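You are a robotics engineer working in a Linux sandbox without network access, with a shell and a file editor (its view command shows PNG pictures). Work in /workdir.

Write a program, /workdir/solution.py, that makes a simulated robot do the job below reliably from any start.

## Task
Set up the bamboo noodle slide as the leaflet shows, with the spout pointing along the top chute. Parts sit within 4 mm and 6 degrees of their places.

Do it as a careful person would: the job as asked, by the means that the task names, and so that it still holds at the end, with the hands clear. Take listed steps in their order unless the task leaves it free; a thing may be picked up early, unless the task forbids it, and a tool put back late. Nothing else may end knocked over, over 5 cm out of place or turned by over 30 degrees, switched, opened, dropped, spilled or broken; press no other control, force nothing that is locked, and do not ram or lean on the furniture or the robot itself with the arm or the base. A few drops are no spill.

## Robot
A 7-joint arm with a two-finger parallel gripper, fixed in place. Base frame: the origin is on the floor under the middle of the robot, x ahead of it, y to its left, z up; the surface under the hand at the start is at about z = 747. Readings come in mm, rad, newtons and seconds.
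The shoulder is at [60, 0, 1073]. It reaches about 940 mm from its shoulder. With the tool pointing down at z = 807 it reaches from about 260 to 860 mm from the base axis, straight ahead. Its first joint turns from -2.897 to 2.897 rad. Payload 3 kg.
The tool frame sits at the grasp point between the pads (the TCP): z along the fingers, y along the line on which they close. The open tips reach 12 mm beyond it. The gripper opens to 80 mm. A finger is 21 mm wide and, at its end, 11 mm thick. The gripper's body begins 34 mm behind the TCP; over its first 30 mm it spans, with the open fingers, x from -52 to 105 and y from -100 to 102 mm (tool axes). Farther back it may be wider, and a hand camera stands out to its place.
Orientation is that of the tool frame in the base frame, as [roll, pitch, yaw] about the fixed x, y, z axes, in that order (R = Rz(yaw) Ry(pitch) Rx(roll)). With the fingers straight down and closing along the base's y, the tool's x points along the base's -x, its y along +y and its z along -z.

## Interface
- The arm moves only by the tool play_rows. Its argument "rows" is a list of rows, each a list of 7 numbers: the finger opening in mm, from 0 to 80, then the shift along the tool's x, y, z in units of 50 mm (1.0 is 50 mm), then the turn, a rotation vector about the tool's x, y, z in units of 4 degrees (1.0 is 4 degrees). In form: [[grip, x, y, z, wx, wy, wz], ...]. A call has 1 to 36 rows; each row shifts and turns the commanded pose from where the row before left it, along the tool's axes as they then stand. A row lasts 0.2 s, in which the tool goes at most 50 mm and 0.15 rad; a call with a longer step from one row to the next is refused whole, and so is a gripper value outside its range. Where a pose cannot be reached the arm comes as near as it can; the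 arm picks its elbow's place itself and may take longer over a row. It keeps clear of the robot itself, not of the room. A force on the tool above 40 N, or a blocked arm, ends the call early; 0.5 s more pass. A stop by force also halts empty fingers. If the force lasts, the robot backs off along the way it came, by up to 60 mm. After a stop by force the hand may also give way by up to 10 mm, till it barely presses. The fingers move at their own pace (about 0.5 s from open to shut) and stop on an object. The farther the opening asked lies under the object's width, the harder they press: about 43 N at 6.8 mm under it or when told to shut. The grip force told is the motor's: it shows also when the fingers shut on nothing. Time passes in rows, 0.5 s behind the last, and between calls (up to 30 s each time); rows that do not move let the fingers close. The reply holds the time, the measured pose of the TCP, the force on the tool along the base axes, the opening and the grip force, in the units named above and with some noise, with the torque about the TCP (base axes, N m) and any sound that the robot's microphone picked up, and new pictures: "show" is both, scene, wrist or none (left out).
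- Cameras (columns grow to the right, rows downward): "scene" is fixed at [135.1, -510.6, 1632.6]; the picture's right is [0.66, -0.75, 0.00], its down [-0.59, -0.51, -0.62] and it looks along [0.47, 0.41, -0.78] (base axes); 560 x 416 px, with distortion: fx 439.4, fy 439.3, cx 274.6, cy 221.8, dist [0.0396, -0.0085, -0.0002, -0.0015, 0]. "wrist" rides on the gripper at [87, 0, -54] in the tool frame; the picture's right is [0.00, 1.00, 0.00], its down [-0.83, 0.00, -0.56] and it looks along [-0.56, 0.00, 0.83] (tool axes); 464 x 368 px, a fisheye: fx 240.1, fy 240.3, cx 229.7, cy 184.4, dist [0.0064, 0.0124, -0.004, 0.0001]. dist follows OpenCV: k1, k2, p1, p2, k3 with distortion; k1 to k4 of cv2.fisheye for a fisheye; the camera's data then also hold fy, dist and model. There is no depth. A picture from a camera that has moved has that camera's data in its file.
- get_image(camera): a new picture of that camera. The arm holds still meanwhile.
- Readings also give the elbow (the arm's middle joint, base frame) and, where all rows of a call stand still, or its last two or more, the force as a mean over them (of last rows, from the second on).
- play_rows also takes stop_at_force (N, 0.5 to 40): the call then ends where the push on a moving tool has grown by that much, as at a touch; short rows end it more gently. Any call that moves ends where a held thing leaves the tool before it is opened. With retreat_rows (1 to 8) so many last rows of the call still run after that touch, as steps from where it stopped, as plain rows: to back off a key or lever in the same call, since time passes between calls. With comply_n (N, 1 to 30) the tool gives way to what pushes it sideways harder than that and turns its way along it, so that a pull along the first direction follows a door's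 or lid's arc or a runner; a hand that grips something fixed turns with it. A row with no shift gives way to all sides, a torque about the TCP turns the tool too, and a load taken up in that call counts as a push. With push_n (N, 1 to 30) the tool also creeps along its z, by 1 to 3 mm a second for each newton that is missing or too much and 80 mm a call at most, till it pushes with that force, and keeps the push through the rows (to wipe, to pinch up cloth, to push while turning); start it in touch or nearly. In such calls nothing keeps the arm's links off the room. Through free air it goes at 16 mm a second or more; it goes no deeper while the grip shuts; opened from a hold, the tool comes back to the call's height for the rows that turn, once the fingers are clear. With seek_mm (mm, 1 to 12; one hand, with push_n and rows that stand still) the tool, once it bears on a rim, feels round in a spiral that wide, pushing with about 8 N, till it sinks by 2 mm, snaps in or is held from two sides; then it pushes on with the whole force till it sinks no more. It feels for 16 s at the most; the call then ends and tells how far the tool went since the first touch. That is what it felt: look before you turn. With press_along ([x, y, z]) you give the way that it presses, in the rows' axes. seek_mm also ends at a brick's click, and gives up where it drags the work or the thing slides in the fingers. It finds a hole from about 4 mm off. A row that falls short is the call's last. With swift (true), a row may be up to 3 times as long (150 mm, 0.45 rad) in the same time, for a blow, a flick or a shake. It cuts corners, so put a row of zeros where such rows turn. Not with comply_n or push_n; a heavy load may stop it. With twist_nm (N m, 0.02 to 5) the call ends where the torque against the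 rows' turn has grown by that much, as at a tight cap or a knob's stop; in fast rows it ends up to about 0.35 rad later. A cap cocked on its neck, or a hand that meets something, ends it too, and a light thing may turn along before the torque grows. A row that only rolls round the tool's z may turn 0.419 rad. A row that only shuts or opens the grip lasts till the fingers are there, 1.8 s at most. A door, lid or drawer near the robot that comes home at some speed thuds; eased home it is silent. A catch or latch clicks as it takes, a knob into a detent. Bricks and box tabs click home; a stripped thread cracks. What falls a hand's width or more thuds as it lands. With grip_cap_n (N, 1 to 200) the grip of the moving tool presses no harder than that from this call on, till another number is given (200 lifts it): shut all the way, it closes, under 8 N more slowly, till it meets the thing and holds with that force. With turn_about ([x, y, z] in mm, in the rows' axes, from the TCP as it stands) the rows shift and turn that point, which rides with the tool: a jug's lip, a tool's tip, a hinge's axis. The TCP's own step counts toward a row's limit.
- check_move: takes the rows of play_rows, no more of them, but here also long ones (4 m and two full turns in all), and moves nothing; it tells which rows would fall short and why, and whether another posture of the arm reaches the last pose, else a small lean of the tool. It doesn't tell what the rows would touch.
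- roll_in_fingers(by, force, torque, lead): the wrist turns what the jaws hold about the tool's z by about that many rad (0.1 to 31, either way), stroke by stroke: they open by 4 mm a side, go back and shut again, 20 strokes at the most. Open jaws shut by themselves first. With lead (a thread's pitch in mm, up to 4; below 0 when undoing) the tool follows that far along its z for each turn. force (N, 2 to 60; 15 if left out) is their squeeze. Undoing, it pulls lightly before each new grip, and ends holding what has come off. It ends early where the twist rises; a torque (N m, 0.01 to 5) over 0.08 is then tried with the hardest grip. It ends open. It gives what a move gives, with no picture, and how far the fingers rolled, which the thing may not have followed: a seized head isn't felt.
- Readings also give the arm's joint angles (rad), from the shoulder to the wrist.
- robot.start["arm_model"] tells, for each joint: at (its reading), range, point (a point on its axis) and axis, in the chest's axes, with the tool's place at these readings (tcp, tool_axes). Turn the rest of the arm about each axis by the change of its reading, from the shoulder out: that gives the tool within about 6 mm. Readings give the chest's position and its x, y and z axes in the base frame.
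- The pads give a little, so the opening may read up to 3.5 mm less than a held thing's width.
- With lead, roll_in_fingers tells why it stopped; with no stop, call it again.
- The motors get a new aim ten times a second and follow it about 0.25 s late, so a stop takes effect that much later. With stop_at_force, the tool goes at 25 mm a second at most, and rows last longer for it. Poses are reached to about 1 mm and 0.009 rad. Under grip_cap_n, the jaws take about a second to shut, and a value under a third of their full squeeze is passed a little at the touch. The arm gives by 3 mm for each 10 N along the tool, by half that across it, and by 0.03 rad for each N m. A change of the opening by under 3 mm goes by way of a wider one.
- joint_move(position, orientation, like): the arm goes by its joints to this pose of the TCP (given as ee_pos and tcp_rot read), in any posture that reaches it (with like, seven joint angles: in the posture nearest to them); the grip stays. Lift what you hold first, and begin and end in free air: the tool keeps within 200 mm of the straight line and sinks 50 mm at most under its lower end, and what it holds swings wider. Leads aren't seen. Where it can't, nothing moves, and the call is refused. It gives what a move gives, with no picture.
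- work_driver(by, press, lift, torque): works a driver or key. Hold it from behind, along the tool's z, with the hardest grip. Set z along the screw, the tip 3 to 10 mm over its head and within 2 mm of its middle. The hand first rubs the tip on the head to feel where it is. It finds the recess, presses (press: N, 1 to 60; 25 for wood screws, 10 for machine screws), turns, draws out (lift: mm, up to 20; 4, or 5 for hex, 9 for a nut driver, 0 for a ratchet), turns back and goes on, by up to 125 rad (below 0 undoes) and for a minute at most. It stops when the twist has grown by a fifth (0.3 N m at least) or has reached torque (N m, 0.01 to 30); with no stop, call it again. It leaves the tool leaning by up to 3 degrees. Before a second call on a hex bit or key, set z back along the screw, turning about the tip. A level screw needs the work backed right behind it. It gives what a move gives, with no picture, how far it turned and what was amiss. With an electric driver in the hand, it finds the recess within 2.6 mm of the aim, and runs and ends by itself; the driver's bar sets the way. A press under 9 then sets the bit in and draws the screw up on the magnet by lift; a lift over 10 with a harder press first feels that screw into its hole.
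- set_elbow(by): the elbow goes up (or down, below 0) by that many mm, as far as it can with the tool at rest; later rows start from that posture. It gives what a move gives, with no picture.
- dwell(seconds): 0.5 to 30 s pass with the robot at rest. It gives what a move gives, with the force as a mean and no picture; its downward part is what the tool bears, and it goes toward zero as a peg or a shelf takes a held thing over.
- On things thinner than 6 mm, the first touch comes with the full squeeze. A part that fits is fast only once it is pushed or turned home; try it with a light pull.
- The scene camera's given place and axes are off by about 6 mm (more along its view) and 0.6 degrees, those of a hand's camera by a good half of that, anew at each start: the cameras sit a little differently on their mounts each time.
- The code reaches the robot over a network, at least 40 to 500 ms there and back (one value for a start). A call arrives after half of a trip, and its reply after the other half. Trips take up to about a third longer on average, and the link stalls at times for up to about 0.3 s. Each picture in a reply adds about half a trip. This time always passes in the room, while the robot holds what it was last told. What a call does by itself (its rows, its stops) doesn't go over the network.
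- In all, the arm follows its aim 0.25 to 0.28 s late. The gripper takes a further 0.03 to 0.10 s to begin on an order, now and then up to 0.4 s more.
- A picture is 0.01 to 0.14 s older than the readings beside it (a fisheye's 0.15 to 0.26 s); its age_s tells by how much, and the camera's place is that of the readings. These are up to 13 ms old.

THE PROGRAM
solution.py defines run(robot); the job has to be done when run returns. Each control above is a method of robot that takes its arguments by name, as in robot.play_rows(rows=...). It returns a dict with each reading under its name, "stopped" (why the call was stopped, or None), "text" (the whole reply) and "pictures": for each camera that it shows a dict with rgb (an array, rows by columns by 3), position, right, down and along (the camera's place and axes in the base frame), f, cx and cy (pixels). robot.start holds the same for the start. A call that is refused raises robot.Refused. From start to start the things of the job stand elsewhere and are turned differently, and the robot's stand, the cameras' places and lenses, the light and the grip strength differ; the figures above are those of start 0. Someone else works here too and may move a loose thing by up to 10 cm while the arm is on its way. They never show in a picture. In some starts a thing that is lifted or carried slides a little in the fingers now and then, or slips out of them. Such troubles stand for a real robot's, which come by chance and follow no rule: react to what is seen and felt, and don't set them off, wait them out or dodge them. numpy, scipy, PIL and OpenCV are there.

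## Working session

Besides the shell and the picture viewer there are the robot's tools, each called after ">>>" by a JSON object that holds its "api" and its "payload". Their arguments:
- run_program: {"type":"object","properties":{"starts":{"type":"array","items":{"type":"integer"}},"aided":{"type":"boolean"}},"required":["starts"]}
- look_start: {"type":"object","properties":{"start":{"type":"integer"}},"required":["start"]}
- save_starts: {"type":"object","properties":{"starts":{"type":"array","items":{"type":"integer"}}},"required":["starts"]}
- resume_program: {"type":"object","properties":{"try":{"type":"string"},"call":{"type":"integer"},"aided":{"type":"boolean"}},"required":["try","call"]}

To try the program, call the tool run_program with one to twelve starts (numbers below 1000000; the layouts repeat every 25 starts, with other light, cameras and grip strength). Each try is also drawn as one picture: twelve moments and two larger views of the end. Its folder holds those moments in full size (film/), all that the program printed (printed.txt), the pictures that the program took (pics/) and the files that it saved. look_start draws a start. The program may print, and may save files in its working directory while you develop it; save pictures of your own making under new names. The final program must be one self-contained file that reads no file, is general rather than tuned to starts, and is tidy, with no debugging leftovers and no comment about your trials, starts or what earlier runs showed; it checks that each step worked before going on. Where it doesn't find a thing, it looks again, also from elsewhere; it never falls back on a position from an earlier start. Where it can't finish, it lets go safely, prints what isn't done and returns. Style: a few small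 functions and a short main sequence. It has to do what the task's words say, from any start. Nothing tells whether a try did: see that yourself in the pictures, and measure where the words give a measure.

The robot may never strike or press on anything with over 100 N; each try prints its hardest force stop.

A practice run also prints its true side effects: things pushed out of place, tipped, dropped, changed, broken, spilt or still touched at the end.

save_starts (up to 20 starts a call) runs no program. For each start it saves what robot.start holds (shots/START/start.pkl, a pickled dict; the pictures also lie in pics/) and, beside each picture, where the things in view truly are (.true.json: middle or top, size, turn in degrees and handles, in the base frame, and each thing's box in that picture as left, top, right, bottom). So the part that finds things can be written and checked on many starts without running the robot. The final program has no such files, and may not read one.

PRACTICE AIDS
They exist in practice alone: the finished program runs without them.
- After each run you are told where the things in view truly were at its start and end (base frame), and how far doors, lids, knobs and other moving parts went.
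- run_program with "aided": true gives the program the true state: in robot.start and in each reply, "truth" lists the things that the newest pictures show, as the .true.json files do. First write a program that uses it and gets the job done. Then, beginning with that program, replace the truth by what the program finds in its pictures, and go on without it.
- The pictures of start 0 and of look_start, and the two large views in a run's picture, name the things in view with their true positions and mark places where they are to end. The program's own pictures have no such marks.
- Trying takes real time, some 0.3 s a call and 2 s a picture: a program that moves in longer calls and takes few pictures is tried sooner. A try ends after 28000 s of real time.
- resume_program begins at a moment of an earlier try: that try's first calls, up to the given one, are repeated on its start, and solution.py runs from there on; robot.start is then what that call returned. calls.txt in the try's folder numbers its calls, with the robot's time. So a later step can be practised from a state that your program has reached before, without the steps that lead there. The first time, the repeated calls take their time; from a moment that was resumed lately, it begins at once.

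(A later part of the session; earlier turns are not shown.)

```bash
cd /workdir; cat src/e_arm.py src/f_survey.py
```

```text
# ---------------------------------------------------------------- the arm

SHUT = 0.8  # the opening of fingers that hold nothing


class Mishap(Exception):
    """A move didn't go as planned."""


class Defeat(Exception):
    """The job can't be finished."""


class Arm:
    def __init__(self, robot):
        self.robot, self.reading, self.camera = robot, robot.start, Camera()
        self.aim, self.opening, self.load = self.T, 80.0, None

    @property
    def T(self):
        return tool_pose(self.reading)

    @property
    def width(self):
        return self.reading["gripper_width"]

    def play(self, poses, still=0, show=None, **options):
        """Goes through the poses, and tells why it was stopped if it was."""
        path = [self.aim, *poses]
        steps = [untwist(inv(a) @ b) for a, b in zip(path, poses)] + [np.zeros(6)] * still
        rows = [[float(v) for v in (self.opening, *s[:3] / 50, *s[3:] / (4 * DEG))] for s in steps]
        while rows:
            batch, rows = rows[:36], rows[36:]
            self.reading = self.robot.play_rows(rows=batch, **options, **({"show": show} if show and not rows else {}))
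            if self.reading["stopped"] or "push_n" in options or "comply_n" in options:
                self.aim = self.T
                return self.reading["stopped"]
        self.aim = self.steadied(path[-1])
        return None

    def steadied(self, aim):
        """The commanded pose isn't told: it is reckoned from the rows and drawn towards the readings."""
        off = untwist(inv(aim) @ self.T)
        shares = [max(0.3, 1 - lag / (norm(part) + 1e-9)) for part, lag in ((off[:3], 1.0), (off[3:], 0.007))]
        return aim @ twist(off * np.repeat(shares, 3))

    def line(self, goal, step):
        shift, turn = goal[:3, 3] - self.aim[:3, 3], untwist(inv(self.aim) @ goal)[3:]
        n = int(max(norm(shift), norm(turn) * 300) / step) + 1
        return [shifted(self.aim @ twist(np.r_[0, 0, 0, turn * i / n]), shift * i / n) for i in range(1, n + 1)]

    def follow(self, poses, **options):
        """A move through free air."""
        why = self.play(poses, **options)
        if why:
            raise Mishap(why)

    def move(self, goal, step=30.0, **options):
        self.follow(self.line(goal, step), **options)

    def look(self, goal=None, step=30.0, **options):
        """Moves straight to the goal, if there is one, and takes a picture at rest."""
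        self.follow([] if goal is None else self.line(goal, step), still=2, show="wrist", **options)
        return View(self.reading, "wrist", self.camera)

    def cross(self, goal, things, extent=None):
        """Goes up and across to above the goal, if there is a free way."""
        solids = HAND + fingers(max(self.width, self.opening)) + (self.load.solids() if self.load else [])
        way = route(self.aim, goal, solids, cloud(things), extent)
        if way:
            self.follow(way)
        return bool(way)

    def jaws(self, opening):
        self.opening = opening
        self.play([], still=1)


# ---------------------------------------------------------------- looking round

CAMERA_AT, CLEAR_SIGHT = np.array([87.0, 0, -54]), np.array([-0.41, 0, 0.91])
ABOVE_ALL = TABLE_Z + 300
FAINT, FAIR, CLEAR = 0.27, 0.42, 0.65  # shares of an outline that the pictures bear out
# Spots in the board's frame and how the hand is turned for each: a first round, and a second from elsewhere.
ROUNDS = [[(-380, -20, 0), (-450, 120, 50), (-230, 250, -50), (-100, 220, 0), (80, 240, 40), (100, 220, 0),
           (400, 130, -50), (400, -30, 30)],
          [(520, 50, 100), (250, 250, -60), (0, 0, 90), (-100, 350, 10), (-400, 330, -30), (-540, 0, -60), (-300, 0, 110)]]
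OVER_BOARD = [(60, 0, 100), (-60, 0, -80)]
KIT = [TALLEST, TALL, TALL, SHORT, SHORT, TUB, SIEVE, SPOUT_CUP, CUP, CUP,
       LONG_CHUTE, LONG_CHUTE, SHORT_CHUTE, SHORTEST, SHORTEST]


def sits(part, target):
    """Whether a part is in its place; a round one may be turned any way."""
    off = inv(target) @ part.T
    turn = norm(untwist(off)[3:]) if part.shape in TURN_MATTERS else angle_between(off[:3, 2], UP)
    return norm(apply(off, part.shape.middle) - part.shape.middle) < 4.5 and turn < 4 * DEG


class Bench:
    """What is known to stand on the table."""

    def __init__(self, board):
        self.board, self.fixtures, self.parts, self.lost = board, [board], [], []
        self.extent, self.slots = None, []

    def things(self, *without):
        return [t for t in self.fixtures + self.parts if t not in without]

    def placed(self):
        """For each of the leaflet's steps, the part that sits in its place, or None."""
        known = [t for t in self.parts if t not in self.lost]
        return [next((t for t in known if t.shape is shape and sits(t, self.board.T @ spot)), None)
                for shape, spot in STEPS]

    def missing(self):
        have = Counter(t.shape for t in self.parts)
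        return [shape for i, shape in enumerate(KIT) if KIT[:i].count(shape) >= have[shape]]

    def lose(self, part):
        if part not in self.lost:
            self.lost.append(part)

    def follow_board(self, views):
        """The board is loose: moves it, with all that sits in it, to where the pictures show it."""
        seen = fit(self.board, views, self.things(self.board), STANDING, (5, 3, 2, 1))
        if seen.count > 40 and seen.support < FAINT:
            elsewhere = find_board(views[0], self.board.T[:2, 3], (130, 130))
            seen = elsewhere if elsewhere.count > 150 and elsewhere.support > FAIR else seen
        if seen.count < 60 or seen.support < FAINT:
            return self.board.T
        change = pose((*seen.thing.T[:2, 3], TABLE_Z), heading(seen.thing.T)) @ inv(self.board.T)
        for thing in [self.board, *filter(None, self.placed())]:
            thing.T = change @ thing.T
        return seen.thing.T


def viewpoint(spot, turn, lowest, slant, things):
    """A tool pose from which the camera has a clear sight of a spot, steeply or with a slant (degrees)."""
    for height, lean in product(np.arange(lowest, 1250, 30), (-15, 0, 15, 30, -30)):
        T = hand_pose((0, 0, 0), np.arctan2(spot[1], spot[0]) + turn * DEG, (slant + lean) * DEG)
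        eye, ray = apply(T, CAMERA_AT), apply(T, CLEAR_SIGHT)
        T[:3, 3] = spot - eye + ray * (height + eye[2] - spot[2]) / ray[2]
        if ease(T) > 20 and hand_room([T], 80, cloud(things))[0] > 22:
            return T
    return None


def look_at(arm, spots, things, lowest=ABOVE_ALL, slant=0):
    """Pictures of the spots, each given with the hand's turn, as far as the arm gets there."""
    arm.opening = 80.0
    stands = [viewpoint(spot, turn, lowest, slant, things) for spot, turn in spots]
    return [arm.look(T) for T in stands if T is not None and arm.cross(T, things)]


def spots_of(board, spots):
    return [(apply(board.T, (x, y, 0)), turn) for x, y, turn in spots]


def whole_chart(board, views):
    return Chart(views, board.T @ pose((0, 100, 0)), 680, 380)


def locate_board(arm):
    """The board from the scene camera, then from the hand's."""
    scene = View(arm.robot.start, "scene", Camera())
    for turn in (0, 70, -70):
        rough = find_board(scene, (420, 200), (450, 550))
        spot = rough.thing.T[:3, 3] if rough.support > 0.4 else apply(pose(yaw=turn * DEG / 2), (550, 0, TABLE_Z))
        view = look_at(arm, [(spot, turn)], [Thing(BOARD, pose(spot))])[0]
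        near = find_board(view, spot[:2], (300, 300))
        if near.support > 0.4:
            learn_tint(near.thing, [view])
            return near.thing, [view]
        scene = View(arm.robot.get_image(camera="scene"), "scene", Camera())
    raise Defeat("the board wasn't found")


def holder_of(posts):
    """The holder lies under the row of longer posts."""
    feet = np.array([p.T[:2, 3] for p in posts])
    a, b = max(product(feet, feet), key=lambda ends: norm(ends[0] - ends[1]))
    return Thing(HOLDER, pose((*(a + b) / 2, TABLE_Z), np.arctan2(*(b - a)[::-1])))


def extent_of(bench, views):
    """The outline of the table, or, if its edges aren't clear, of what stands on it."""
    guesses = [Thing(TABLE, bench.board.T @ pose(yaw=turn * DEG) @ pose((0, 190, 0))) for turn in range(-6, 7, 3)]
    table = best_of(fit(guess, views, reaches=(40, 20, 10, 5)) for guess in guesses)
    points = table.thing.points() if table.support > FAIR else cloud(bench.things())
    return cv2.convexHull(points[:, :2].astype(np.float32))


def survey(arm):
    """Finds the board, the leaflet and every part, and learns the camera's errors on the way."""
    board, views = locate_board(arm)
    bench = Bench(board)
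    for spots in ROUNDS:
        views += look_at(arm, spots_of(board, spots), [board])
        calibrate(board, views)
        learn_tint(board, views)
        chart = whole_chart(board, views)
        bench.fixtures, bench.parts = [board], []
        for shape in [LEAFLET] + KIT:
            found = search(chart, shape, bench.things(), [pose(UP * HOLDER_FLOOR * (shape in POSTS[1:]))])
            if found.support > FAINT:
                (bench.fixtures if shape is LEAFLET else bench.parts).append(found.thing)
        if not bench.missing() and len(bench.fixtures) > 1:
            break
    else:
        raise Defeat("not found: " + (", ".join(shape.name for shape in bench.missing()) or "leaflet"))
    close = look_at(arm, spots_of(board, OVER_BOARD), bench.things(), 890)
    calibrate(board, views + close, bench.things(board), reaches=(4, 2, 1.5, 1, 1))
    for part in bench.parts:
        part.T = fit(part, best_views(part, views, bench.things(part)), bench.things(part), reaches=(3, 2, 1)).thing.T
    holder = holder_of([t for t in bench.parts if t.shape in POSTS[1:]])
    bench.fixtures.append(holder)
    bench.extent, bench.slots = extent_of(bench, views), [holder.T @ slot for slot in HOLDER_SLOTS]
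    return bench


def refit(part, views, bench):
    others, play = bench.things(part), UPRIGHT if angle_between(part.T[:3, 2], UP) < DEG else LEANING
    return fit(part, best_views(part, views, others), others, play, (6, 4, 2, 1))


def review(bench, views):
    """Notes as lost the parts that the pictures should show and don't."""
    bench.follow_board(best_views(bench.board, views, []))
    socketed = [part for part, (_, spot) in zip(bench.placed(), STEPS) if spot[2, 3] == SOCKET_FLOOR]
    for part in bench.parts:
        near = [view for view in views if norm(view.T[:3, 3] - part.middle()) < 420]
        if near and part not in bench.lost + socketed:
            seen = refit(part, near, bench)
            if seen.count > 100 and (seen.support < FAINT or norm(seen.thing.middle() - part.middle()) > 5):
                bench.lose(part)


def rests(shape, tilts, levels):
    """Poses in which a part leans by one of the tilts (degrees), its lowest point at one of the levels."""
    ways = [pose(pitch=tilt * DEG) @ pose(-shape.middle) for tilt in tilts]
    return [shifted(T, UP * (z - apply(T, shape.points)[:, 2].min())) for T in ways for z in levels]


def usual_rests(shape):
    return rests(shape, [0] if shape in (TUB, SIEVE, *CHUTES) else [0, 90], [0, BOARD_THICK])


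def odd_rests(shape):
    """A fallen part may lean on something or lie on top of it."""
    tilts = [-22, -10, 0, 10, 22] if shape in CHUTES else [0, 14, 28, 42]
    if shape not in (TUB, SIEVE, *CHUTES):
        tilts = [0, 20, 45, 68, 80, 90, 100, 112, 180]
    return rests(shape, tilts, [2, 16, 32, 50])


def in_sockets(bench, part, views):
    """Fits of a part in the empty places that would take it."""
    shape, others = part.shape, bench.things(*bench.lost)
    spots = [bench.board.T @ spot for kind, spot in STEPS if kind is shape or kind in POSTS and shape in POSTS]
    if shape in POSTS:
        spots += bench.slots
    guesses = [Thing(shape, T) for T in spots]
    return [settle(g, best_views(g, views, others), others, UPRIGHT) for g in guesses
            if not any(norm(t.T[:3, 3] - g.T[:3, 3]) < 10 for t in others)]


def find_near(arm, bench, part, spot):
    """Looks round a spot from three sides for a lost part, and tells whether it is there."""
    spot, others = np.r_[spot[:2], TABLE_Z], bench.things(*bench.lost)
    views = look_at(arm, [(spot, turn) for turn in (0, 75, -75)], others, TABLE_Z + 240, 15)
    if not views:
        return False
    review(bench, views)
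    chart, others = Chart(views, pose(spot), 220, 220), bench.things(*bench.lost)
    seen = best_of([search(chart, part.shape, others, usual_rests(part.shape), ANYHOW), *in_sockets(bench, part, views)])
    if seen.support < CLEAR:
        seen = best_of([seen, search(chart, part.shape, others, odd_rests(part.shape), ANYHOW)])
    if seen.support < FAIR or seen.count < 60:
        return False
    T = seen.thing.T
    part.T = pose(T[:3, 3], heading(T)) if angle_between(T[:3, 2], UP) < 4 * DEG else T
    bench.lost.remove(part)
    return True


def find_again(arm, bench, part):
    """Looks for a lost part where it was last, then all over the table, then from elsewhere."""
    if find_near(arm, bench, part, part.middle()):
        return
    views = []
    for spots in ROUNDS:
        views += look_at(arm, spots_of(bench.board, spots), bench.things(*bench.lost))
        review(bench, views)
        guess = search(whole_chart(bench.board, views), part.shape, bench.things(*bench.lost), usual_rests(part.shape), ANYHOW)
        if guess.thing and find_near(arm, bench, part, guess.thing.middle()):
            return
    raise Defeat(f"the {part.shape.name} wasn't found")
```

```bash
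cd /workdir; cat src/g_job.py; cat x3.py; cat wrap.py
```

```text
# ---------------------------------------------------------------- moving a part

HOVER = 55.0
# Where to try after a miss, as seen from the camera: farther, nearer, and to the sides.
NUDGES = [(0, 0), (0, 0), (2.5, 0), (-2.5, 0), (0, 2.5), (0, -2.5), (5, 0), (-5, 0), (9, 0), (-9, 0)]
# How poor a fit has to be for a held part to be sought elsewhere, and where: along, down (mm) and swung (degrees).
SLIDES = [(0.8, list(product((-12, -6, 0, 6, 12), (0, 6), [0]))),
          (0.55, list(product((-8, 0, 8), range(-6, 37, 6), range(-24, 25, 6))))]


def sight(part, view, bench):
    """Brings a part's place up to date from a close picture."""
    seen = refit(part, [view], bench)
    if seen.support < CLEAR:
        seen = best_of([seen, settle(part, [view], bench.things(part), UPRIGHT)])
    if seen.support < FAINT:
        bench.lose(part)
        raise Mishap(f"the {part.shape.name} isn't where it was")
    part.T = seen.thing.T


def backed(T, by):
    """A tool pose drawn upward, the way that the open fingers slide past what stands between them."""
    return shifted(T, unit(UP - T[2, 1] * T[:3, 1]) * by)


def close_in(arm, bench, move, grip):
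    """Brings the open fingers round a part, looking again on the way down."""
    part, arm.opening = move.part, move.hold.opening
    if not arm.cross(backed(move.pick, HOVER), bench.things()):
        raise Mishap(f"no free way to the {part.shape.name}")
    for height in (HOVER, HOVER / 2, 0):
        goal = backed(part.T @ grip, height)
        sight(part, arm.look(goal) if height else arm.look(goal, 4, stop_at_force=8), bench)
        off = untwist(inv(move.pick) @ part.T @ grip)
        if norm(off[:3]) > 12 or norm(off[3:]) > 12 * DEG:
            raise Mishap(f"the {part.shape.name} doesn't stand as planned")
    if norm((part.T @ grip - arm.T)[:3, 3]) > 2.5:
        arm.move(part.T @ grip, 3, stop_at_force=8)


def pick(arm, bench, move):
    """Grips a part and lifts it."""
    part, grip = move.part, inv(move.part.T) @ move.pick
    close_in(arm, bench, move, grip)
    askew = untwist(inv(arm.T) @ part.T @ grip) * [1, 0, 1, 0, 1, 0]
    arm.jaws(0)
    if abs(arm.width - move.hold.width + 1.5) > 3 or arm.width < SHUT:
        arm.jaws(move.hold.opening)
        bench.lose(part)
        raise Mishap(f"the {part.shape.name} isn't between the fingers")
    arm.load = Thing(part.shape, twist(askew) @ inv(grip))
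    arm.move(shifted(arm.T, UP * 30), 8)


def measure(arm, bench, part, view):
    """Finds how the part sits in the fingers, where it may have slid along, slid down or swung."""
    def fitted(T):
        return fit(Thing(part.shape, T), [view], bench.things(part), IN_HAND, (5, 3, 2, 1), view.tool)

    seen = fitted(view.tool @ arm.load.T)
    for doubtful, slides in SLIDES:
        if seen.support < doubtful:
            slid = [fitted(shifted(view.tool @ pose((along, 0, 0), pitch=swing * DEG) @ arm.load.T, -UP * drop))
                    for along, drop, swing in slides]
            best = fitted(best_of(slid).thing.T)
            seen = best if best.support > 1.15 * seen.support else seen
    if seen.support < FAINT:
        raise Mishap(f"the {part.shape.name} can't be seen in the fingers")
    part.T, arm.load.T = seen.thing.T, inv(view.tool) @ seen.thing.T


def bring_over(arm, bench, part, hold, target, above):
    """Carries the held part to above its target, with the hand turned where it has room."""
    others = bench.things(part)
    for _ in range(3):
        hold = hold._replace(T=inv(arm.load.T))
        _, gap, stand = best_stand(target, part.shape, hold, cloud(others), lift_height(target, others))
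        if gap < 1 or not arm.cross(shifted(stand, UP * (above + 20)), others, bench.extent):
            raise Mishap(f"no room to set the {part.shape.name} down")
        measure(arm, bench, part, arm.look())
        slide = untwist(arm.load.T @ hold.T)
        if norm(slide[:3]) < 6 and norm(slide[3:]) < 4 * DEG:
            return stand @ inv(hold.T)
    raise Mishap(f"the {part.shape.name} keeps sliding")


def align(arm, bench, part, spot, above):
    """Lowers the held part to just over a spot in the board's frame, seeing both in one picture.

    Gives the tool's pose that seats the part.
    """
    target = bench.board.T @ spot
    for extra in (12, 6, 2, 0, 0):
        view = arm.look(shifted(target @ inv(arm.load.T), UP * (above + extra)), 20)
        measure(arm, bench, part, view)
        expected, target = target, bench.follow_board([view]) @ spot
        if norm((target - expected)[:3, 3]) > 15:
            raise Mishap("the board has moved")
        error = untwist(inv(part.T) @ shifted(target, UP * (above + extra)))
        if extra < 10 and norm(error[:2]) < 1 and norm(error[3:]) < 0.012:
            break
    return target @ inv(arm.load.T)


def insert(arm, seated, slack):
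    """Feeds the held part down by touch, giving way to the socket's chamfer. Tells whether it got there."""
    for _ in range(3):
        arm.play(arm.line(shifted(arm.aim, UP * (seated[2, 3] - 4 - arm.aim[2, 3])), 2), stop_at_force=5, comply_n=1.5)
        if arm.width < SHUT:
            raise Mishap("the part slipped out")
        height = arm.T[2, 3]
        if height - seated[2, 3] < slack:
            return True
        arm.play([], still=12, push_n=7, comply_n=1.5, press_along=(-arm.T[2, :3]).tolist())
        if height - arm.T[2, 3] < 1.5:
            break
    return False


def seen_seated(arm, bench, part, *spots):
    """A chute can reach its depth with one foot still on top of a peg."""
    view = arm.look()
    measure(arm, bench, part, view)
    board = bench.follow_board([view])
    return any(sits(part, board @ spot) for spot in spots)


def put(arm, bench, part, hold, target):
    """Sets the held part into its place, lets go and looks at it."""
    socket = target[2, 3] > TABLE_Z + 2 and target[2, 2] > 0.9
    stacked = target[2, 3] > TABLE_Z + 50
    above = 18 if stacked else 24
    spot = inv(bench.board.T) @ bring_over(arm, bench, part, hold, target, above)
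    for nudge in NUDGES:
        aim = shifted(spot, pose(yaw=heading(inv(bench.board.T) @ arm.T @ DOWNWARD))[:3, :2] @ nudge)
        if insert(arm, align(arm, bench, part, aim, above), 4 if socket else 8):
            if not stacked or seen_seated(arm, bench, part, spot, aim):
                break
        arm.play(arm.line(shifted(arm.T, UP * 20), 4), comply_n=2)
    else:
        raise Mishap(f"the {part.shape.name} doesn't go in")
    arm.load, part.T = None, bench.board.T @ spot
    arm.jaws(hold.opening)
    view = arm.look(backed(arm.T, HOVER), 12)
    bench.follow_board([view])
    sight(part, view, bench)
    if sits(part, bench.board.T @ spot):
        part.T = bench.board.T @ spot


def let_go(arm):
    """Lowers whatever the fingers still hold until it rests, opens them and lifts the hand."""
    if arm.load and arm.width > SHUT:
        arm.play(arm.line(shifted(arm.T, UP * (TABLE_Z + 15 - arm.T[2, 3])), 3), stop_at_force=4)
        arm.jaws(min(80.0, arm.width + 14))
    arm.load = None
    arm.play(arm.line(backed(arm.T, 40), 10))


def take_back(arm, bench, move, origin):
    """Returns a held part to where it was picked up: by sight if that works, else by touch."""
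    part = move.part
    with suppress(Mishap):
        if arm.width > SHUT:
            put(arm, bench, part, move.hold, origin)
    with suppress(Mishap):
        if arm.load and arm.width > SHUT:
            arm.cross(shifted(move.pick, UP * HOVER), bench.things(part), bench.extent)
    if arm.load:
        part.T = arm.T @ arm.load.T
        bench.lose(part)


def carry(arm, bench, move):
    """Takes a part to its target. If that fails, it goes back where it was or is noted as lost."""
    part, origin = move.part, move.part.T
    part.moves += 1
    try:
        pick(arm, bench, move)
        origin = part.T
        put(arm, bench, part, move.hold, move.target)
    except Mishap:
        if arm.load:
            take_back(arm, bench, move, origin)
        let_go(arm)
        part.failed_holds += (move.hold.T,)
        raise


# ---------------------------------------------------------------- choosing the next move

PATIENCE = 18  # moves and mishaps in a row that finish no step
TIGHT, ROOMY = 1, 7  # gaps round the hand that will just do, and that are enough


def laid_flat(part):
    """The pose in which a fallen part lies level, with the same side up."""
    T = pose(pitch=-90 * DEG) @ pose(-part.shape.middle, -np.arctan2(part.T[2, 1], part.T[2, 0]))
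    return shifted(T, -UP * apply(T, part.shape.points)[:, 2].min())


def free_spots(bench, part, others, lying=False):
    """Poses in which a part can wait, on the open table or else in the holder; the roomiest first."""
    shape, rest = part.shape, laid_flat(part) if lying else np.eye(4)
    turns = range(0, 360, 30) if lying else range(0, 360, 45) if shape in TURN_MATTERS else [0]
    few, nearest, spots = apply(rest, shape.points[::len(shape.points) // 16]), KDTree(cloud(others)[:, :2]), []
    for x, y, turn in product(range(-560, 561, 40), range(-120, 401, 40), turns):
        at = apply(bench.board.T, (x, y, 0))
        T = pose(at, np.arctan2(at[1], at[0]) + turn * DEG)
        own = apply(T, few)[:, :2]
        gap = min(nearest.query(own, distance_upper_bound=130)[0].min(), margin(bench.extent, own) + 5, 130)
        if gap > 30:
            spots.append((gap - 0.25 * abs(norm(at[:2]) - 600), turn, T @ rest))
    chosen = {turn: [] for turn in turns}
    for _, turn, T in sorted(spots, key=lambda spot: -spot[0]):
        if all(norm(T[:3, 3] - at) > 70 for at in chosen[turn]) and len(chosen[turn]) < 16:
            chosen[turn].append(T[:3, 3])
            yield T
    if shape in POSTS and not lying:
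        yield from (T for T in bench.slots if all(norm(t.T[:3, 3] - T[:3, 3]) > 20 or t.shape is HOLDER for t in others))


def gap_of(chain):
    return min(move.gap for move in chain)


def first_roomy(chains):
    """The first chain of plans with enough room, or else the roomiest that will do, or None."""
    tight = []
    for chain in chains:
        if gap_of(chain) >= ROOMY:
            return chain
        tight += [chain] * int(gap_of(chain) >= TIGHT)
    return max(tight, key=gap_of, default=None)


def ways(bench, part, target, others):
    """Chains of plans that take a part to a target or, if there is none or the part lies, stand it on the table."""
    to, fallen = planner(part, others, rough=True), lies(part) and can_roll(part.shape)
    if target is not None:
        yield [planner(part, others)(target)]
    if to(part.T).gap < TIGHT:
        return
    if target is None or fallen:
        yield from ([to(spot)] for spot in free_spots(bench, part, others))
    if target is not None or fallen:
        for spot in free_spots(bench, part, others, fallen):
            onward = planner(Thing(part.shape, spot), others)(pose((*spot[:2, 3], TABLE_Z)) if fallen else target)
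            if onward.gap >= TIGHT:
                yield [to(spot), onward]


def in_the_way(thing, chain):
    points = cloud([thing])
    return any(hand_room([move.pick, move.place], move.hold.opening, points).min() < min(move.gap, ROOMY) - 0.01
               or distance(placed(move.part.shape.solids, move.target), points).min() < 30
               or covered(move.part.T, move.part.shape, [thing]) for move in chain)


def blockers(bench, part, target):
    """The few things that keep a part from its target, and the chain of plans that works without them."""
    built, others, found = list(filter(None, bench.placed())), list(bench.fixtures), []
    chain = first_roomy(ways(bench, part, target, others))
    loose = sorted((t for t in bench.parts if t not in built), key=lambda t: (-t.moves, t.shape.height))
    for thing in built + loose:
        if chain and thing is not part:
            other = first_roomy(ways(bench, part, target, others + [thing])) if in_the_way(thing, chain) else chain
            if other and (thing in built or gap_of(other) > min(gap_of(chain), ROOMY) - 2):
                chain, others = other, others + [thing]
            else:
                found.append(thing)
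    return (built[-1:] if set(found) & set(built) else found[::-1]), chain


def ways_to_make_room(bench, part, target, depth=2):
    """Plans that move aside what blocks a part, or what blocks that in turn. Steps are undone from the last."""
    found, chain = blockers(bench, part, target)
    for thing in found:
        others = bench.things(thing)
        to = planner(thing, others, rough=True)
        yield from ([to(spot)] for spot in free_spots(bench, thing, others)
                    if not in_the_way(Thing(thing.shape, spot), chain))
    for thing in found * (depth > 1):
        yield from ways_to_make_room(bench, thing, None, depth - 1)


def strays(part):
    """Whether a loose part has tipped or come to rest on top of something."""
    return part.T[2, 2] < 0.99 or part.T[2, 3] > TABLE_Z + HOLDER_FLOOR + 2.5


def next_move(bench):
    """The plan for the first step that isn't done, or for what has to be moved before it."""
    built = bench.placed()
    shape, spot = STEPS[built.index(None)]
    loose, target = [t for t in bench.parts if t not in built], bench.board.T @ spot
    part = max((t for t in loose if t.shape is shape or strays(t)),
               key=lambda t: (strays(t), t.shape is shape and min(planner(t, bench.things(t))(target).gap, 20)))
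    target = target if part.shape is shape else None
    chain = first_roomy(one_after_another(ways(bench, part, target, bench.things(part)),
                                          ways_to_make_room(bench, part, target)))
    if not chain:
        raise Defeat(f"no way to move the {part.shape.name}")
    return chain[0]


def build(arm, bench):
    """Does the first step that isn't done, again and again, until all are and a last look agrees."""
    in_doubt, most_done, rounds_left = False, 0, PATIENCE
    while rounds_left:
        try:
            if in_doubt:
                in_doubt = False
                review(bench, look_at(arm, spots_of(bench.board, ROUNDS[0]), bench.things()))
            while bench.lost:
                find_again(arm, bench, max(bench.lost, key=lambda t: t.shape.size))
            if None in bench.placed():
                carry(arm, bench, next_move(bench))
            else:
                review(bench, look_at(arm, spots_of(bench.board, OVER_BOARD), bench.things()))
                if not bench.lost:
                    return
        except Mishap as mishap:
            print(f"Trying again: {mishap}")
            in_doubt = not bench.lost
        done = len(STEPS) - bench.placed().count(None)
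        most_done, rounds_left = max(most_done, done), PATIENCE if done > most_done else rounds_left - 1
    raise Defeat("no headway")


def run(robot):
    arm, bench = Arm(robot), None
    try:
        bench = survey(arm)
        build(arm, bench)
        print("The slide is set up.")
    except (Defeat, Mishap, robot.Refused) as reason:
        placed = bench.placed() if bench else [None] * len(STEPS)
        undone = [shape.name for (shape, _), part in zip(STEPS, placed) if part is None]
        print(f"Stopped: {reason}. Not set up: {', '.join(undone) or 'nothing, but the last look failed'}.")
        with suppress(robot.Refused):
            let_go(arm)
# dev: drop things on purpose in transit
import random
_cross=Arm.cross;DROPS=[0];RNG=random.Random(int(time.time()*1000)+id(DROPS))
def _cross2(s,goal,things):
    if s.load and norm((goal-s.T)[:2,3])>60 and DROPS[0]<5 and RNG.random()<DROP_P.get(s.load.shape.name.split()[-1],0):
        DROPS[0]+=1
        solids = HAND + fingers(max(s.width, s.opening)) + s.load.solids()
        way = route(s.aim, goal, solids, cloud(things));k=RNG.randint(1,len(way))
        s.play(way[:k]);REC.say('DROP',s.load.shape.name,k,'of',len(way),'foot height',round((s.T@s.load.T)[2,3]-747))
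        s.jaws(s.width+8);s.play([],still=2);s.jaws(0);raise Mishap('dropped on purpose')
    return _cross(s,goal,things)
Arm.cross=_cross2
DROP_P=dict(tub=.2,sieve=.25,cup=.3,post=.2,chute=.35)
# ---- dev wrapper
import pickle,time,traceback,functools
np.set_printoptions(precision=1,suppress=True,linewidth=200)
NAMES={'socket board':BOARD,'shortest bamboo post':SHORTEST,'short bamboo post':SHORT,'tall bamboo post':TALL,'tallest bamboo post':TALLEST,'long bamboo chute':LONG_CHUTE,'short bamboo chute':SHORT_CHUTE,'bamboo dipping cup':CUP,'bamboo spout cup':SPOUT_CUP,'small cedar tub':TUB,'woven noodle sieve':SIEVE}
class Rec:
    def __init__(s,robot):
        s.r=robot;s.start=robot.start;s.log=[('start',{},s.slim(robot.start))];s.Refused=robot.Refused;s.out=open('trace.txt','w');s.npic=0;s.last=robot.start;s.t0=time.process_time()
    def slim(s,r):
        r=dict(r);r['pictures']={k:{a:b for a,b in p.items() if a!='rgb'} for k,p in r.get('pictures',{}).items()};return r
    def say(s,*a): print(*a,file=s.out,flush=True)
    def __getattr__(s,name):
        def f(**kw):
            r=getattr(s.r,name)(**kw);s.log.append((name,kw,s.slim(r)))
            if r.get('pictures'): s.npic+=1
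            if 'ee_pos' in r:
                s.last=r
                o={k:v for k,v in kw.items() if k not in('rows','show','press_along')}
                s.say(f"  #{len(s.log)-1} n{len(kw.get('rows',[]))}",o or '',np.array(r['ee_pos']),'F',np.array(r['wrist_force']),'w',r['gripper_width'],f"pic{s.npic}" if r.get('pictures') else '',r['stopped'] or '',[l for l in r['text'].split('\n') if l.split(':')[0] not in ('t','ee_pos','tcp_rot','wrist_force','moment','gripper_width','finger_force','joint angles','elbow',"joints allow a turn about the tool's z of",'chest position','chest axes','mean force','stopped') and not l.startswith(('stopped','picture'))] or '')
            return r
        return f
REC=None
def truth_err(part):
    c=[t for t in REC.last.get('truth',[]) if NAMES.get(t['name']) is part.shape]
    if not c: return ''
    m=apply(part.T,(part.shape.points.min(0)+part.shape.points.max(0))/2)
    t=min(c,key=lambda t:norm(m-t['centre']))
    return f"est-true {m-t['centre']} tilt {np.degrees(np.arccos(min(1,part.T[2,2]))):.1f}/{t['tilt']}"+(f" yaw {np.degrees(wrap(heading(part.T)-t['yaw']*DEG)):.1f}" if part.shape in (*CHUTES,SPOUT_CUP,BOARD) else '')
def spy(name,before=None,after=None):
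    f=globals()[name]
    @functools.wraps(f)
    def g(*a,**k):
        if before: before(*a,**k)
        r=f(*a,**k)
        if after: after(r,*a,**k)
        return r
    globals()[name]=g
LASTFIT=[]
spy('fit',after=lambda r,*a,**k:(LASTFIT.append(r),LASTFIT.__delitem__(slice(0,-4))))
exec(open('/workdir/spies.py').read()) if False else None
SPIES
_run=run
def run(robot):
    global REC
    REC=Rec(robot)
    try: _run(REC)
    except Exception:
        REC.say(traceback.format_exc());print(traceback.format_exc().strip().split(chr(10))[-1])
    finally:
        print('cpu',round(time.process_time()-REC.t0));pickle.dump(REC.log,open('log.pkl','wb'))
```

```bash
cd /workdir; cat dev.py spies.py t53.py tr.py; ls runs/029_start108 | head -50; ls runs/029_start106 runs/029_start112 | head -80
```

```text
import pickle,glob,sys,time,os
for f in sorted(glob.glob('/workdir/src/*.py')):
    exec(compile(open(f).read(),f,'exec'))
np.set_printoptions(precision=2,suppress=True,linewidth=170)
NAMES={'socket board':BOARD,'shortest bamboo post':SHORTEST,'short bamboo post':SHORT,'tall bamboo post':TALL,'tallest bamboo post':TALLEST,'long bamboo chute':LONG_CHUTE,'short bamboo chute':SHORT_CHUTE,'bamboo dipping cup':CUP,'bamboo spout cup':SPOUT_CUP,'small cedar tub':TUB,'woven noodle sieve':SIEVE}
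def true_things(tr):
    return [Thing(NAMES[t['name']],pose((*t['centre'][:2],t['foot_top_z'][0]),t['yaw']*DEG)) for t in tr if t['name'] in NAMES]
def overlay(view,things,others=(),sc=3,crop=True,reach=2,size=None):
    im=cv2.resize(view.lens['rgb'][:,:,::-1],None,fx=sc,fy=sc,interpolation=cv2.INTER_CUBIC);U=[]
    for t in things:
        rows=visible_rows(t,view,[s for o in others if o is not t for s in o.solids()])
        if not len(rows): continue
        off,cl,fo=find_edges(view,rows,reach);uv=(view.project(rows[:,:3])+.5)*sc-.5;U.append(uv)
        for u,o,c in zip(uv,off,cl):
            cv2.circle(im,tuple(np.round(u*4).astype(int)),4,(0,0,255) if c<.25 else (255,0,0) if abs(o)<1.2 else (255,0,255),-1,cv2.LINE_AA,2)
    if crop and U:
        U=np.vstack(U);lo=np.maximum(U.min(0)-25,0).astype(int);hi=(U.max(0)+25).astype(int);im=im[lo[1]:hi[1],lo[0]:hi[0]]
    im=im[::-1,::-1] if view.fisheye else im
    if size:
        k=min(size[0]/im.shape[1],size[1]/im.shape[0]);im=cv2.resize(im,None,fx=k,fy=k,interpolation=cv2.INTER_AREA)
        o=np.zeros((size[1],size[0],3),'u1');o[:im.shape[0],:im.shape[1]]=im[:size[1],:size[0]];im=o
    return np.ascontiguousarray(im)
def sheet(ims,nc,name='v/a.png'):
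    ims=list(ims)
    while len(ims)%nc: ims.append(ims[0]*0)
    cv2.imwrite('/workdir/'+name,np.vstack([np.hstack(ims[i:i+nc]) for i in range(0,len(ims),nc)]))
LEAF={0:(347,235,-2),1:(307,307,14),2:(324,287,-10),3:(247,293,1),4:(308,272,3),5:(269,294,-1),6:(341,303,5),7:(317,234,5),9:(284,245,-5),14:(320,266,1),17:(383,250,1),24:(334,268,2)}
def fixed_truth(tr):
    TT=true_things(tr)
    for t in TT:
        if t.shape is SPOUT_CUP: t.T=t.T@pose((-19,0,0))
    return TT
def layout(s):
    import tl
    TT=fixed_truth(tl.things(s%25));b=[t for t in TT if t.shape is BOARD][0]
    x,y,a=LEAF.get(s%25,(320,265,0))
    return b,[t for t in TT if t is not b],Thing(LEAFLET,b.T@pose((x,y,0),a*DEG))
def load(run):
    d=glob.glob(f'/workdir/runs/{run}*')[0];L=pickle.load(open(d+'/log.pkl','rb'))
    for cam in ('wrist','scene'):
        files=iter(sorted(glob.glob(f'{d}/pics/*_{cam}.png')))
        for _,_,r in L:
            if cam in r['pictures']: r['pictures'][cam]['rgb']=cv2.imread(next(files))[:,:,::-1].copy()
    return L
def state(path):
    d=pickle.load(open(glob.glob('/workdir/runs/'+path+'.pkl')[0],'rb'));S={s.name:s for s in (*KIT,BOARD,HOLDER,LEAFLET)}
    fx=[Thing(S[n],T) for n,T in d['fix']];b=Bench(fx[0]);b.fixtures=fx;b.parts=[Thing(S[n],T) for n,T in d['parts']];b.extent=d['extent'];b.slots=[fx[-1].T@T for T in HOLDER_SLOTS]
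    cam=Camera();cam.mount,cam.tint=d['mount'],d['tint'];return b,cam
def rel(bench,T): return apply(inv(bench.board.T),T[:3,3]).round().astype(int)
spy('carry',before=lambda arm,bench,move:REC.say(f"CARRY #{len(REC.log)-1} {move.part.shape.name} {rel(bench,move.part.T)}{' lying' if lies(move.part) else ''} to {rel(bench,move.target)} gap {move.gap:.0f} pick {np.degrees(polar(move.pick)[3:5]).round()} place {np.degrees(polar(move.place)[3:5]).round()} cost {move.hold.cost:.1f}"))
spy('sight',after=lambda r,part,*a:REC.say(f"    sight {LASTFIT[-1].support:.2f}/{LASTFIT[-1].count}",truth_err(part)))
OLD=[0]
spy('measure',before=lambda arm,*a:OLD.__setitem__(0,arm.load.T.copy()),after=lambda r,arm,bench,part,view:REC.say(f"    measure {LASTFIT[-1].support:.2f}/{LASTFIT[-1].count} d",untwist(arm.load.T@inv(OLD[0]))*[1,1,1,57,57,57],truth_err(part)))
_fb=Bench.follow_board
def _fb2(s,views):
    T=s.board.T.copy();r=_fb(s,views);REC.say(f"    board {LASTFIT[-1].support:.2f}/{LASTFIT[-1].count}",untwist(inv(T)@r)*[1,1,1,57,57,57],truth_err(s.board));return r
Bench.follow_board=_fb2
spy('insert',after=lambda r,arm,seated,*a:REC.say("    insert",r,arm.T[:3,3]-seated[:3,3]))
spy('survey',after=lambda b,arm:(REC.say('SURVEY mount',untwist(arm.camera.mount)*[1,1,1,57,57,57],arm.camera.tint,truth_err(b.board)),[REC.say('   ',t.shape.name,apply(inv(b.board.T),t.T[:3,3]),round(wrap(heading(t.T)-heading(b.board.T))/DEG)) for t in b.things()]))
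def _tr(bench,part): return [(rel(bench,pose(t['centre'])).tolist(),t['tilt']) for t in REC.last.get('truth',[]) if NAMES.get(t['name']) is part.shape]
spy('find_near',before=lambda arm,bench,part,spot:dump_state(arm,bench),after=lambda r,arm,bench,part,spot:REC.say(f'FIND #{len(REC.log)-1}',part.shape.name,'lost '+str(_tr(bench,part)) if part in bench.lost else 'found',rel(bench,part.T),truth_err(part)))
_mi=Mishap.__init__
Mishap.__init__=lambda s,*a:(REC.say('MISHAP',*a,f'(last fit {LASTFIT[-1].support:.2f}/{LASTFIT[-1].count})'),_mi(s,*a))[1]

def dump_state(arm,bench,*a):
    pickle.dump(dict(mount=arm.camera.mount,tint=arm.camera.tint,extent=bench.extent,fix=[(t.shape.name,t.T) for t in bench.fixtures],parts=[(t.shape.name,t.T) for t in bench.parts]),open(f'state{len(REC.log)-1}.pkl','wb'))
spy('next_move',before=lambda bench,*a:dump_state(ARM[0],bench))
ARM=[0];_ai=Arm.__init__
Arm.__init__=lambda s,r:(ARM.__setitem__(0,s),_ai(s,r))[1]
def resume_from(path):
    def survey(arm):
        d=pickle.load(open(path,'rb'));S={s.name:s for s in (*KIT,BOARD,HOLDER,LEAFLET)};arm.camera.mount,arm.camera.tint=d['mount'],d['tint']
        fx=[Thing(S[n],T) for n,T in d['fix']];b=Bench(fx[0]);b.fixtures=fx;b.parts=[Thing(S[n],T) for n,T in d['parts']];b.extent=d['extent'];b.slots=[fx[-1].T@T for T in HOLDER_SLOTS];arm.opening=arm.width;return b
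    globals()['survey']=survey
# python t53.py run call...: plain wrist pictures
from dev import *
ims=[]
for a in sys.argv[1:]:
    run,ks=a.split('#');L=load(run)
    for k in map(int,ks.split(',')):
        while 'wrist' not in L[k][2]['pictures']: k-=1
        ims.append(np.ascontiguousarray(L[k][2]['pictures']['wrist']['rgb'][::-1,::-1,::-1]))
sheet(ims,min(4,len(ims)))
import sys,glob,re
for d in sorted(glob.glob(f'/workdir/runs/{sys.argv[1]}'+('' if 'start' in sys.argv[1] else '*'))):
    print('==',d)
    for l in open(d+'/trace.txt'):
        l=l.rstrip()
        if l.startswith('  #'):
            if ('stopped' in l and 'as much as was asked' not in l) or "['" in l: print(re.sub(r'; the commanded pose[^\[]*','',l)[:230])
        elif re.match(r'    (sight|measure|board \d)',l):
            if len(sys.argv)>2: print(l[:170])
        elif not re.match(r'    (board|leaflet|holder|\w+ post|tub|sieve|\w+ cup|\w+ chute) \[|\s+(File|~|\^)',l): print(l[:170])
calls.txt
film
film.png
log.pkl
pics
printed.txt
solution.py
state104.pkl
state110.pkl
state123.pkl
state136.pkl
state149.pkl
state162.pkl
state170.pkl
state192.pkl
state210.pkl
state22.pkl
state33.pkl
state39.pkl
state47.pkl
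state53.pkl
state64.pkl
state70.pkl
state83.pkl
state96.pkl
trace.txt
runs/029_start106:
calls.txt
film
film.png
log.pkl
pics
printed.txt
solution.py
state102.pkl
state113.pkl
state119.pkl
state141.pkl
state161.pkl
state22.pkl
state36.pkl
state50.pkl
state63.pkl
state76.pkl
state89.pkl
trace.txt

runs/029_start112:
calls.txt
film
film.png
log.pkl
pics
printed.txt
solution.py
state101.pkl
state116.pkl
state131.pkl
state146.pkl
state157.pkl
state163.pkl
state176.pkl
state205.pkl
state216.pkl
state22.pkl
state222.pkl
state236.pkl
state252.pkl
state265.pkl
state281.pkl
state296.pkl
state307.pkl
state329.pkl
state349.pkl
state36.pkl
state50.pkl
state53.pkl
state59.pkl
state72.pkl
state86.pkl
trace.txt
```

```bash
cd /workdir; python tr.py 029_start108 | tail -30; python tr.py 029_start106 | tail -22; python tr.py 029_start112 | tail -16
```

```text
CARRY #39 tub [285 -57   0] to [-125  -55    8] gap 27 pick [ 4. -0.] place [ 3. -0.] cost 0.0
  #46 n14  [421.3 348.3 884.2] F [-1.6  0.2  0.3] w 0.0  stopped in row 8: the held thing left the tool
MISHAP stopped in row 8: the held thing left the tool; the commanded pose is now the measured one (last fit 1.02/172)
FIND #53 tub found [238 -45  14]
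CARRY #53 tub [238 -45  14] to [-125  -55    8] gap 19 pick [-16. -23.] place [  3. -12.] cost 0.6
DROP tub 7 of 13 foot height 107
MISHAP dropped on purpose (last fit 0.99/172)
FIND #70 tub found [ 73 -22  26]
CARRY #70 tub [ 73 -22  26] to [-125  -55    8] gap 24 pick [  2. -12.] place [  3. -12.] cost 0.6
    insert True [0.1 0.6 0.1]
CARRY #83 sieve [305 101   0] to [-125  -55   30] gap 24 pick [ 4. -0.] place [ 4. -0.] cost 0.0
    insert True [0.7 0.1 0.1]
CARRY #96 dipping cup [526  71   0] to [-20   3   8] gap 19 pick [25. -0.] place [-30.  -0.] cost 0.0
  #103 n21  [660.6 275.  883.1] F [-1.7  3.3  1.3] w 0.0  stopped in row 10: the held thing left the tool['heard: thud']
MISHAP stopped in row 10: the held thing left the tool; the commanded pose is now the measured one (last fit 0.82/166)
FIND #110 dipping cup found [440  26  24]
CARRY #110 dipping cup [440  26  24] lying to [346  30  24] gap 19 pick [ 53. -16.] place [-86. -14.] cost 5.6
    insert True [ 0.4 -0.4 -0.2]
CARRY #123 dipping cup [350  39  23] lying to [320  40   0] gap 10 pick [ 89. -54.] place [110.  36.] cost 5.5
    insert True [0.6 0.9 1. ]
CARRY #136 dipping cup [320  40   0] to [-20   3   8] gap 19 pick [ -0. -12.] place [-20. -12.] cost 0.6
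    insert True [0.5 0.8 0.3]
CARRY #149 dipping cup [396 -65   0] to [60  3  8] gap 24 pick [ 2. -0.] place [28. -0.] cost 0.0
    insert True [ 0.3 -0.1 -0.3]
CARRY #162 tallest post [-81 170   4] to [360   0   0] gap 30 pick [ 8. -0.] place [ 0. -0.] cost 0.0
  #169 n20  [ 373.2  530.1 1028.9] F [0.1 0.9 4.4] w 0.2  stopped in row 7: the held thing left the tool
MISHAP stopped in row 7: the held thing left the tool; the commanded pose is now the measured one (last fit 0.63/218)
FIND #176 tallest post lost [] [-59  68  95]
FIND #198 tallest post lost [] [-59  68  95]
FIND #216 tallest post lost [] [-59  68  95]
== /workdir/runs/029_start106
SURVEY mount [ 2.5  2.2 -2.8 -0.3  0.4 -0.2] [-0.1 -0.2]
CARRY #22 tub [274 -88   0] to [-125  -55    8] gap 30 pick [-3. -0.] place [-0.  0.] cost 0.0
    insert True [ 0.1  0.1 -0.4]
CARRY #36 sieve [288  97   0] to [-125  -55   30] gap 24 pick [-1. -0.] place [12. -0.] cost 0.0
    insert True [-0.   1.2 -0.2]
CARRY #50 dipping cup [396 -28   0] to [-20   3   8] gap 19 pick [-1. -0.] place [-22.  -0.] cost 0.0
    insert True [-0.1  0.8 -0.1]
CARRY #63 dipping cup [296 197   0] to [60  3  8] gap 21 pick [42.  0.] place [-23.  -0.] cost 0.0
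    insert True [-0.4  1.2 -0.1]
CARRY #76 shortest post [-238  136    0] to [-20 -70   8] gap 18 pick [ 61. -12.] place [-52. -12.] cost 0.6
    insert True [ 0.4  0.6 -0.7]
CARRY #89 tallest post [-65 175   4] to [360 -40   0] gap 30 pick [4. 0.] place [ 0. -0.] cost 0.0
    insert True [-0.3  0.3 -1.2]
CARRY #102 shortest post [ -4 288   0] to [100 -70   8] gap 19 pick [50.  0.] place [-7. -0.] cost 0.0
DROP shortest post 10 of 22 foot height 165
  #110 n1  [448.1 444.  955.8] F [0.1 0.  0.5] w 32.9   ['heard: thud']
MISHAP dropped on purpose (last fit 0.62/146)
FIND #119 shortest post found [ -4 135  15]
FIND #125 short post lost [] [ -9 175   4]
FIND #147 short post lost [] [-10 176   4]
FIND #167 short post lost [] [ -9 175   4]
    insert True [ 0.1  0.2 -1.4]
CARRY #236 tall post [279 -74  13] lying to [60 75  8] gap 13 pick [-55. -46.] place [143.  44.] cost 8.3
    insert True [-0.2  0.2  0.7]
CARRY #252 tall post [-168  177    4] to [-60  75   8] gap 19 pick [ 5. -0.] place [11. -0.] cost 0.0
    insert True [ 0.1  0.5 -1. ]
CARRY #265 tallest post [361   0   0] to [-170   75    8] gap 30 pick [-0. -0.] place [ 2. -0.] cost 0.0
    insert True [-0.  -0.3 -0.6]
CARRY #281 long chute [-459   77    0] to [ 40 -70  66] gap 18 pick [141. -24.] place [ 96. -24.] cost 7.5
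    insert True [-0.5  0.3  0.1]
CARRY #296 short chute [-366   30    0] to [145  25 112] gap 30 pick [-39.  -0.] place [11. -0.] cost 0.0
DROP short chute 12 of 24 foot height 243
  #304 n1  [ 309.9  603.5 1041.4] F [ 0.2  0.4 -0.5] w 54.3   ['heard: thud']
MISHAP dropped on purpose (last fit 1.02/171)
FIND #313 short chute lost [] [-207   74  243]
FIND #335 short chute lost [] [-208   75  243]
FIND #355 short chute lost [] [-208   75  243]
```

```bash
cd /workdir; python t53.py 029_start108#172,174,176 029_start106#121 029_start106#123,125 029_start112#309,311; grep -c . runs/029_start108/trace.txt
```

```text
351
```

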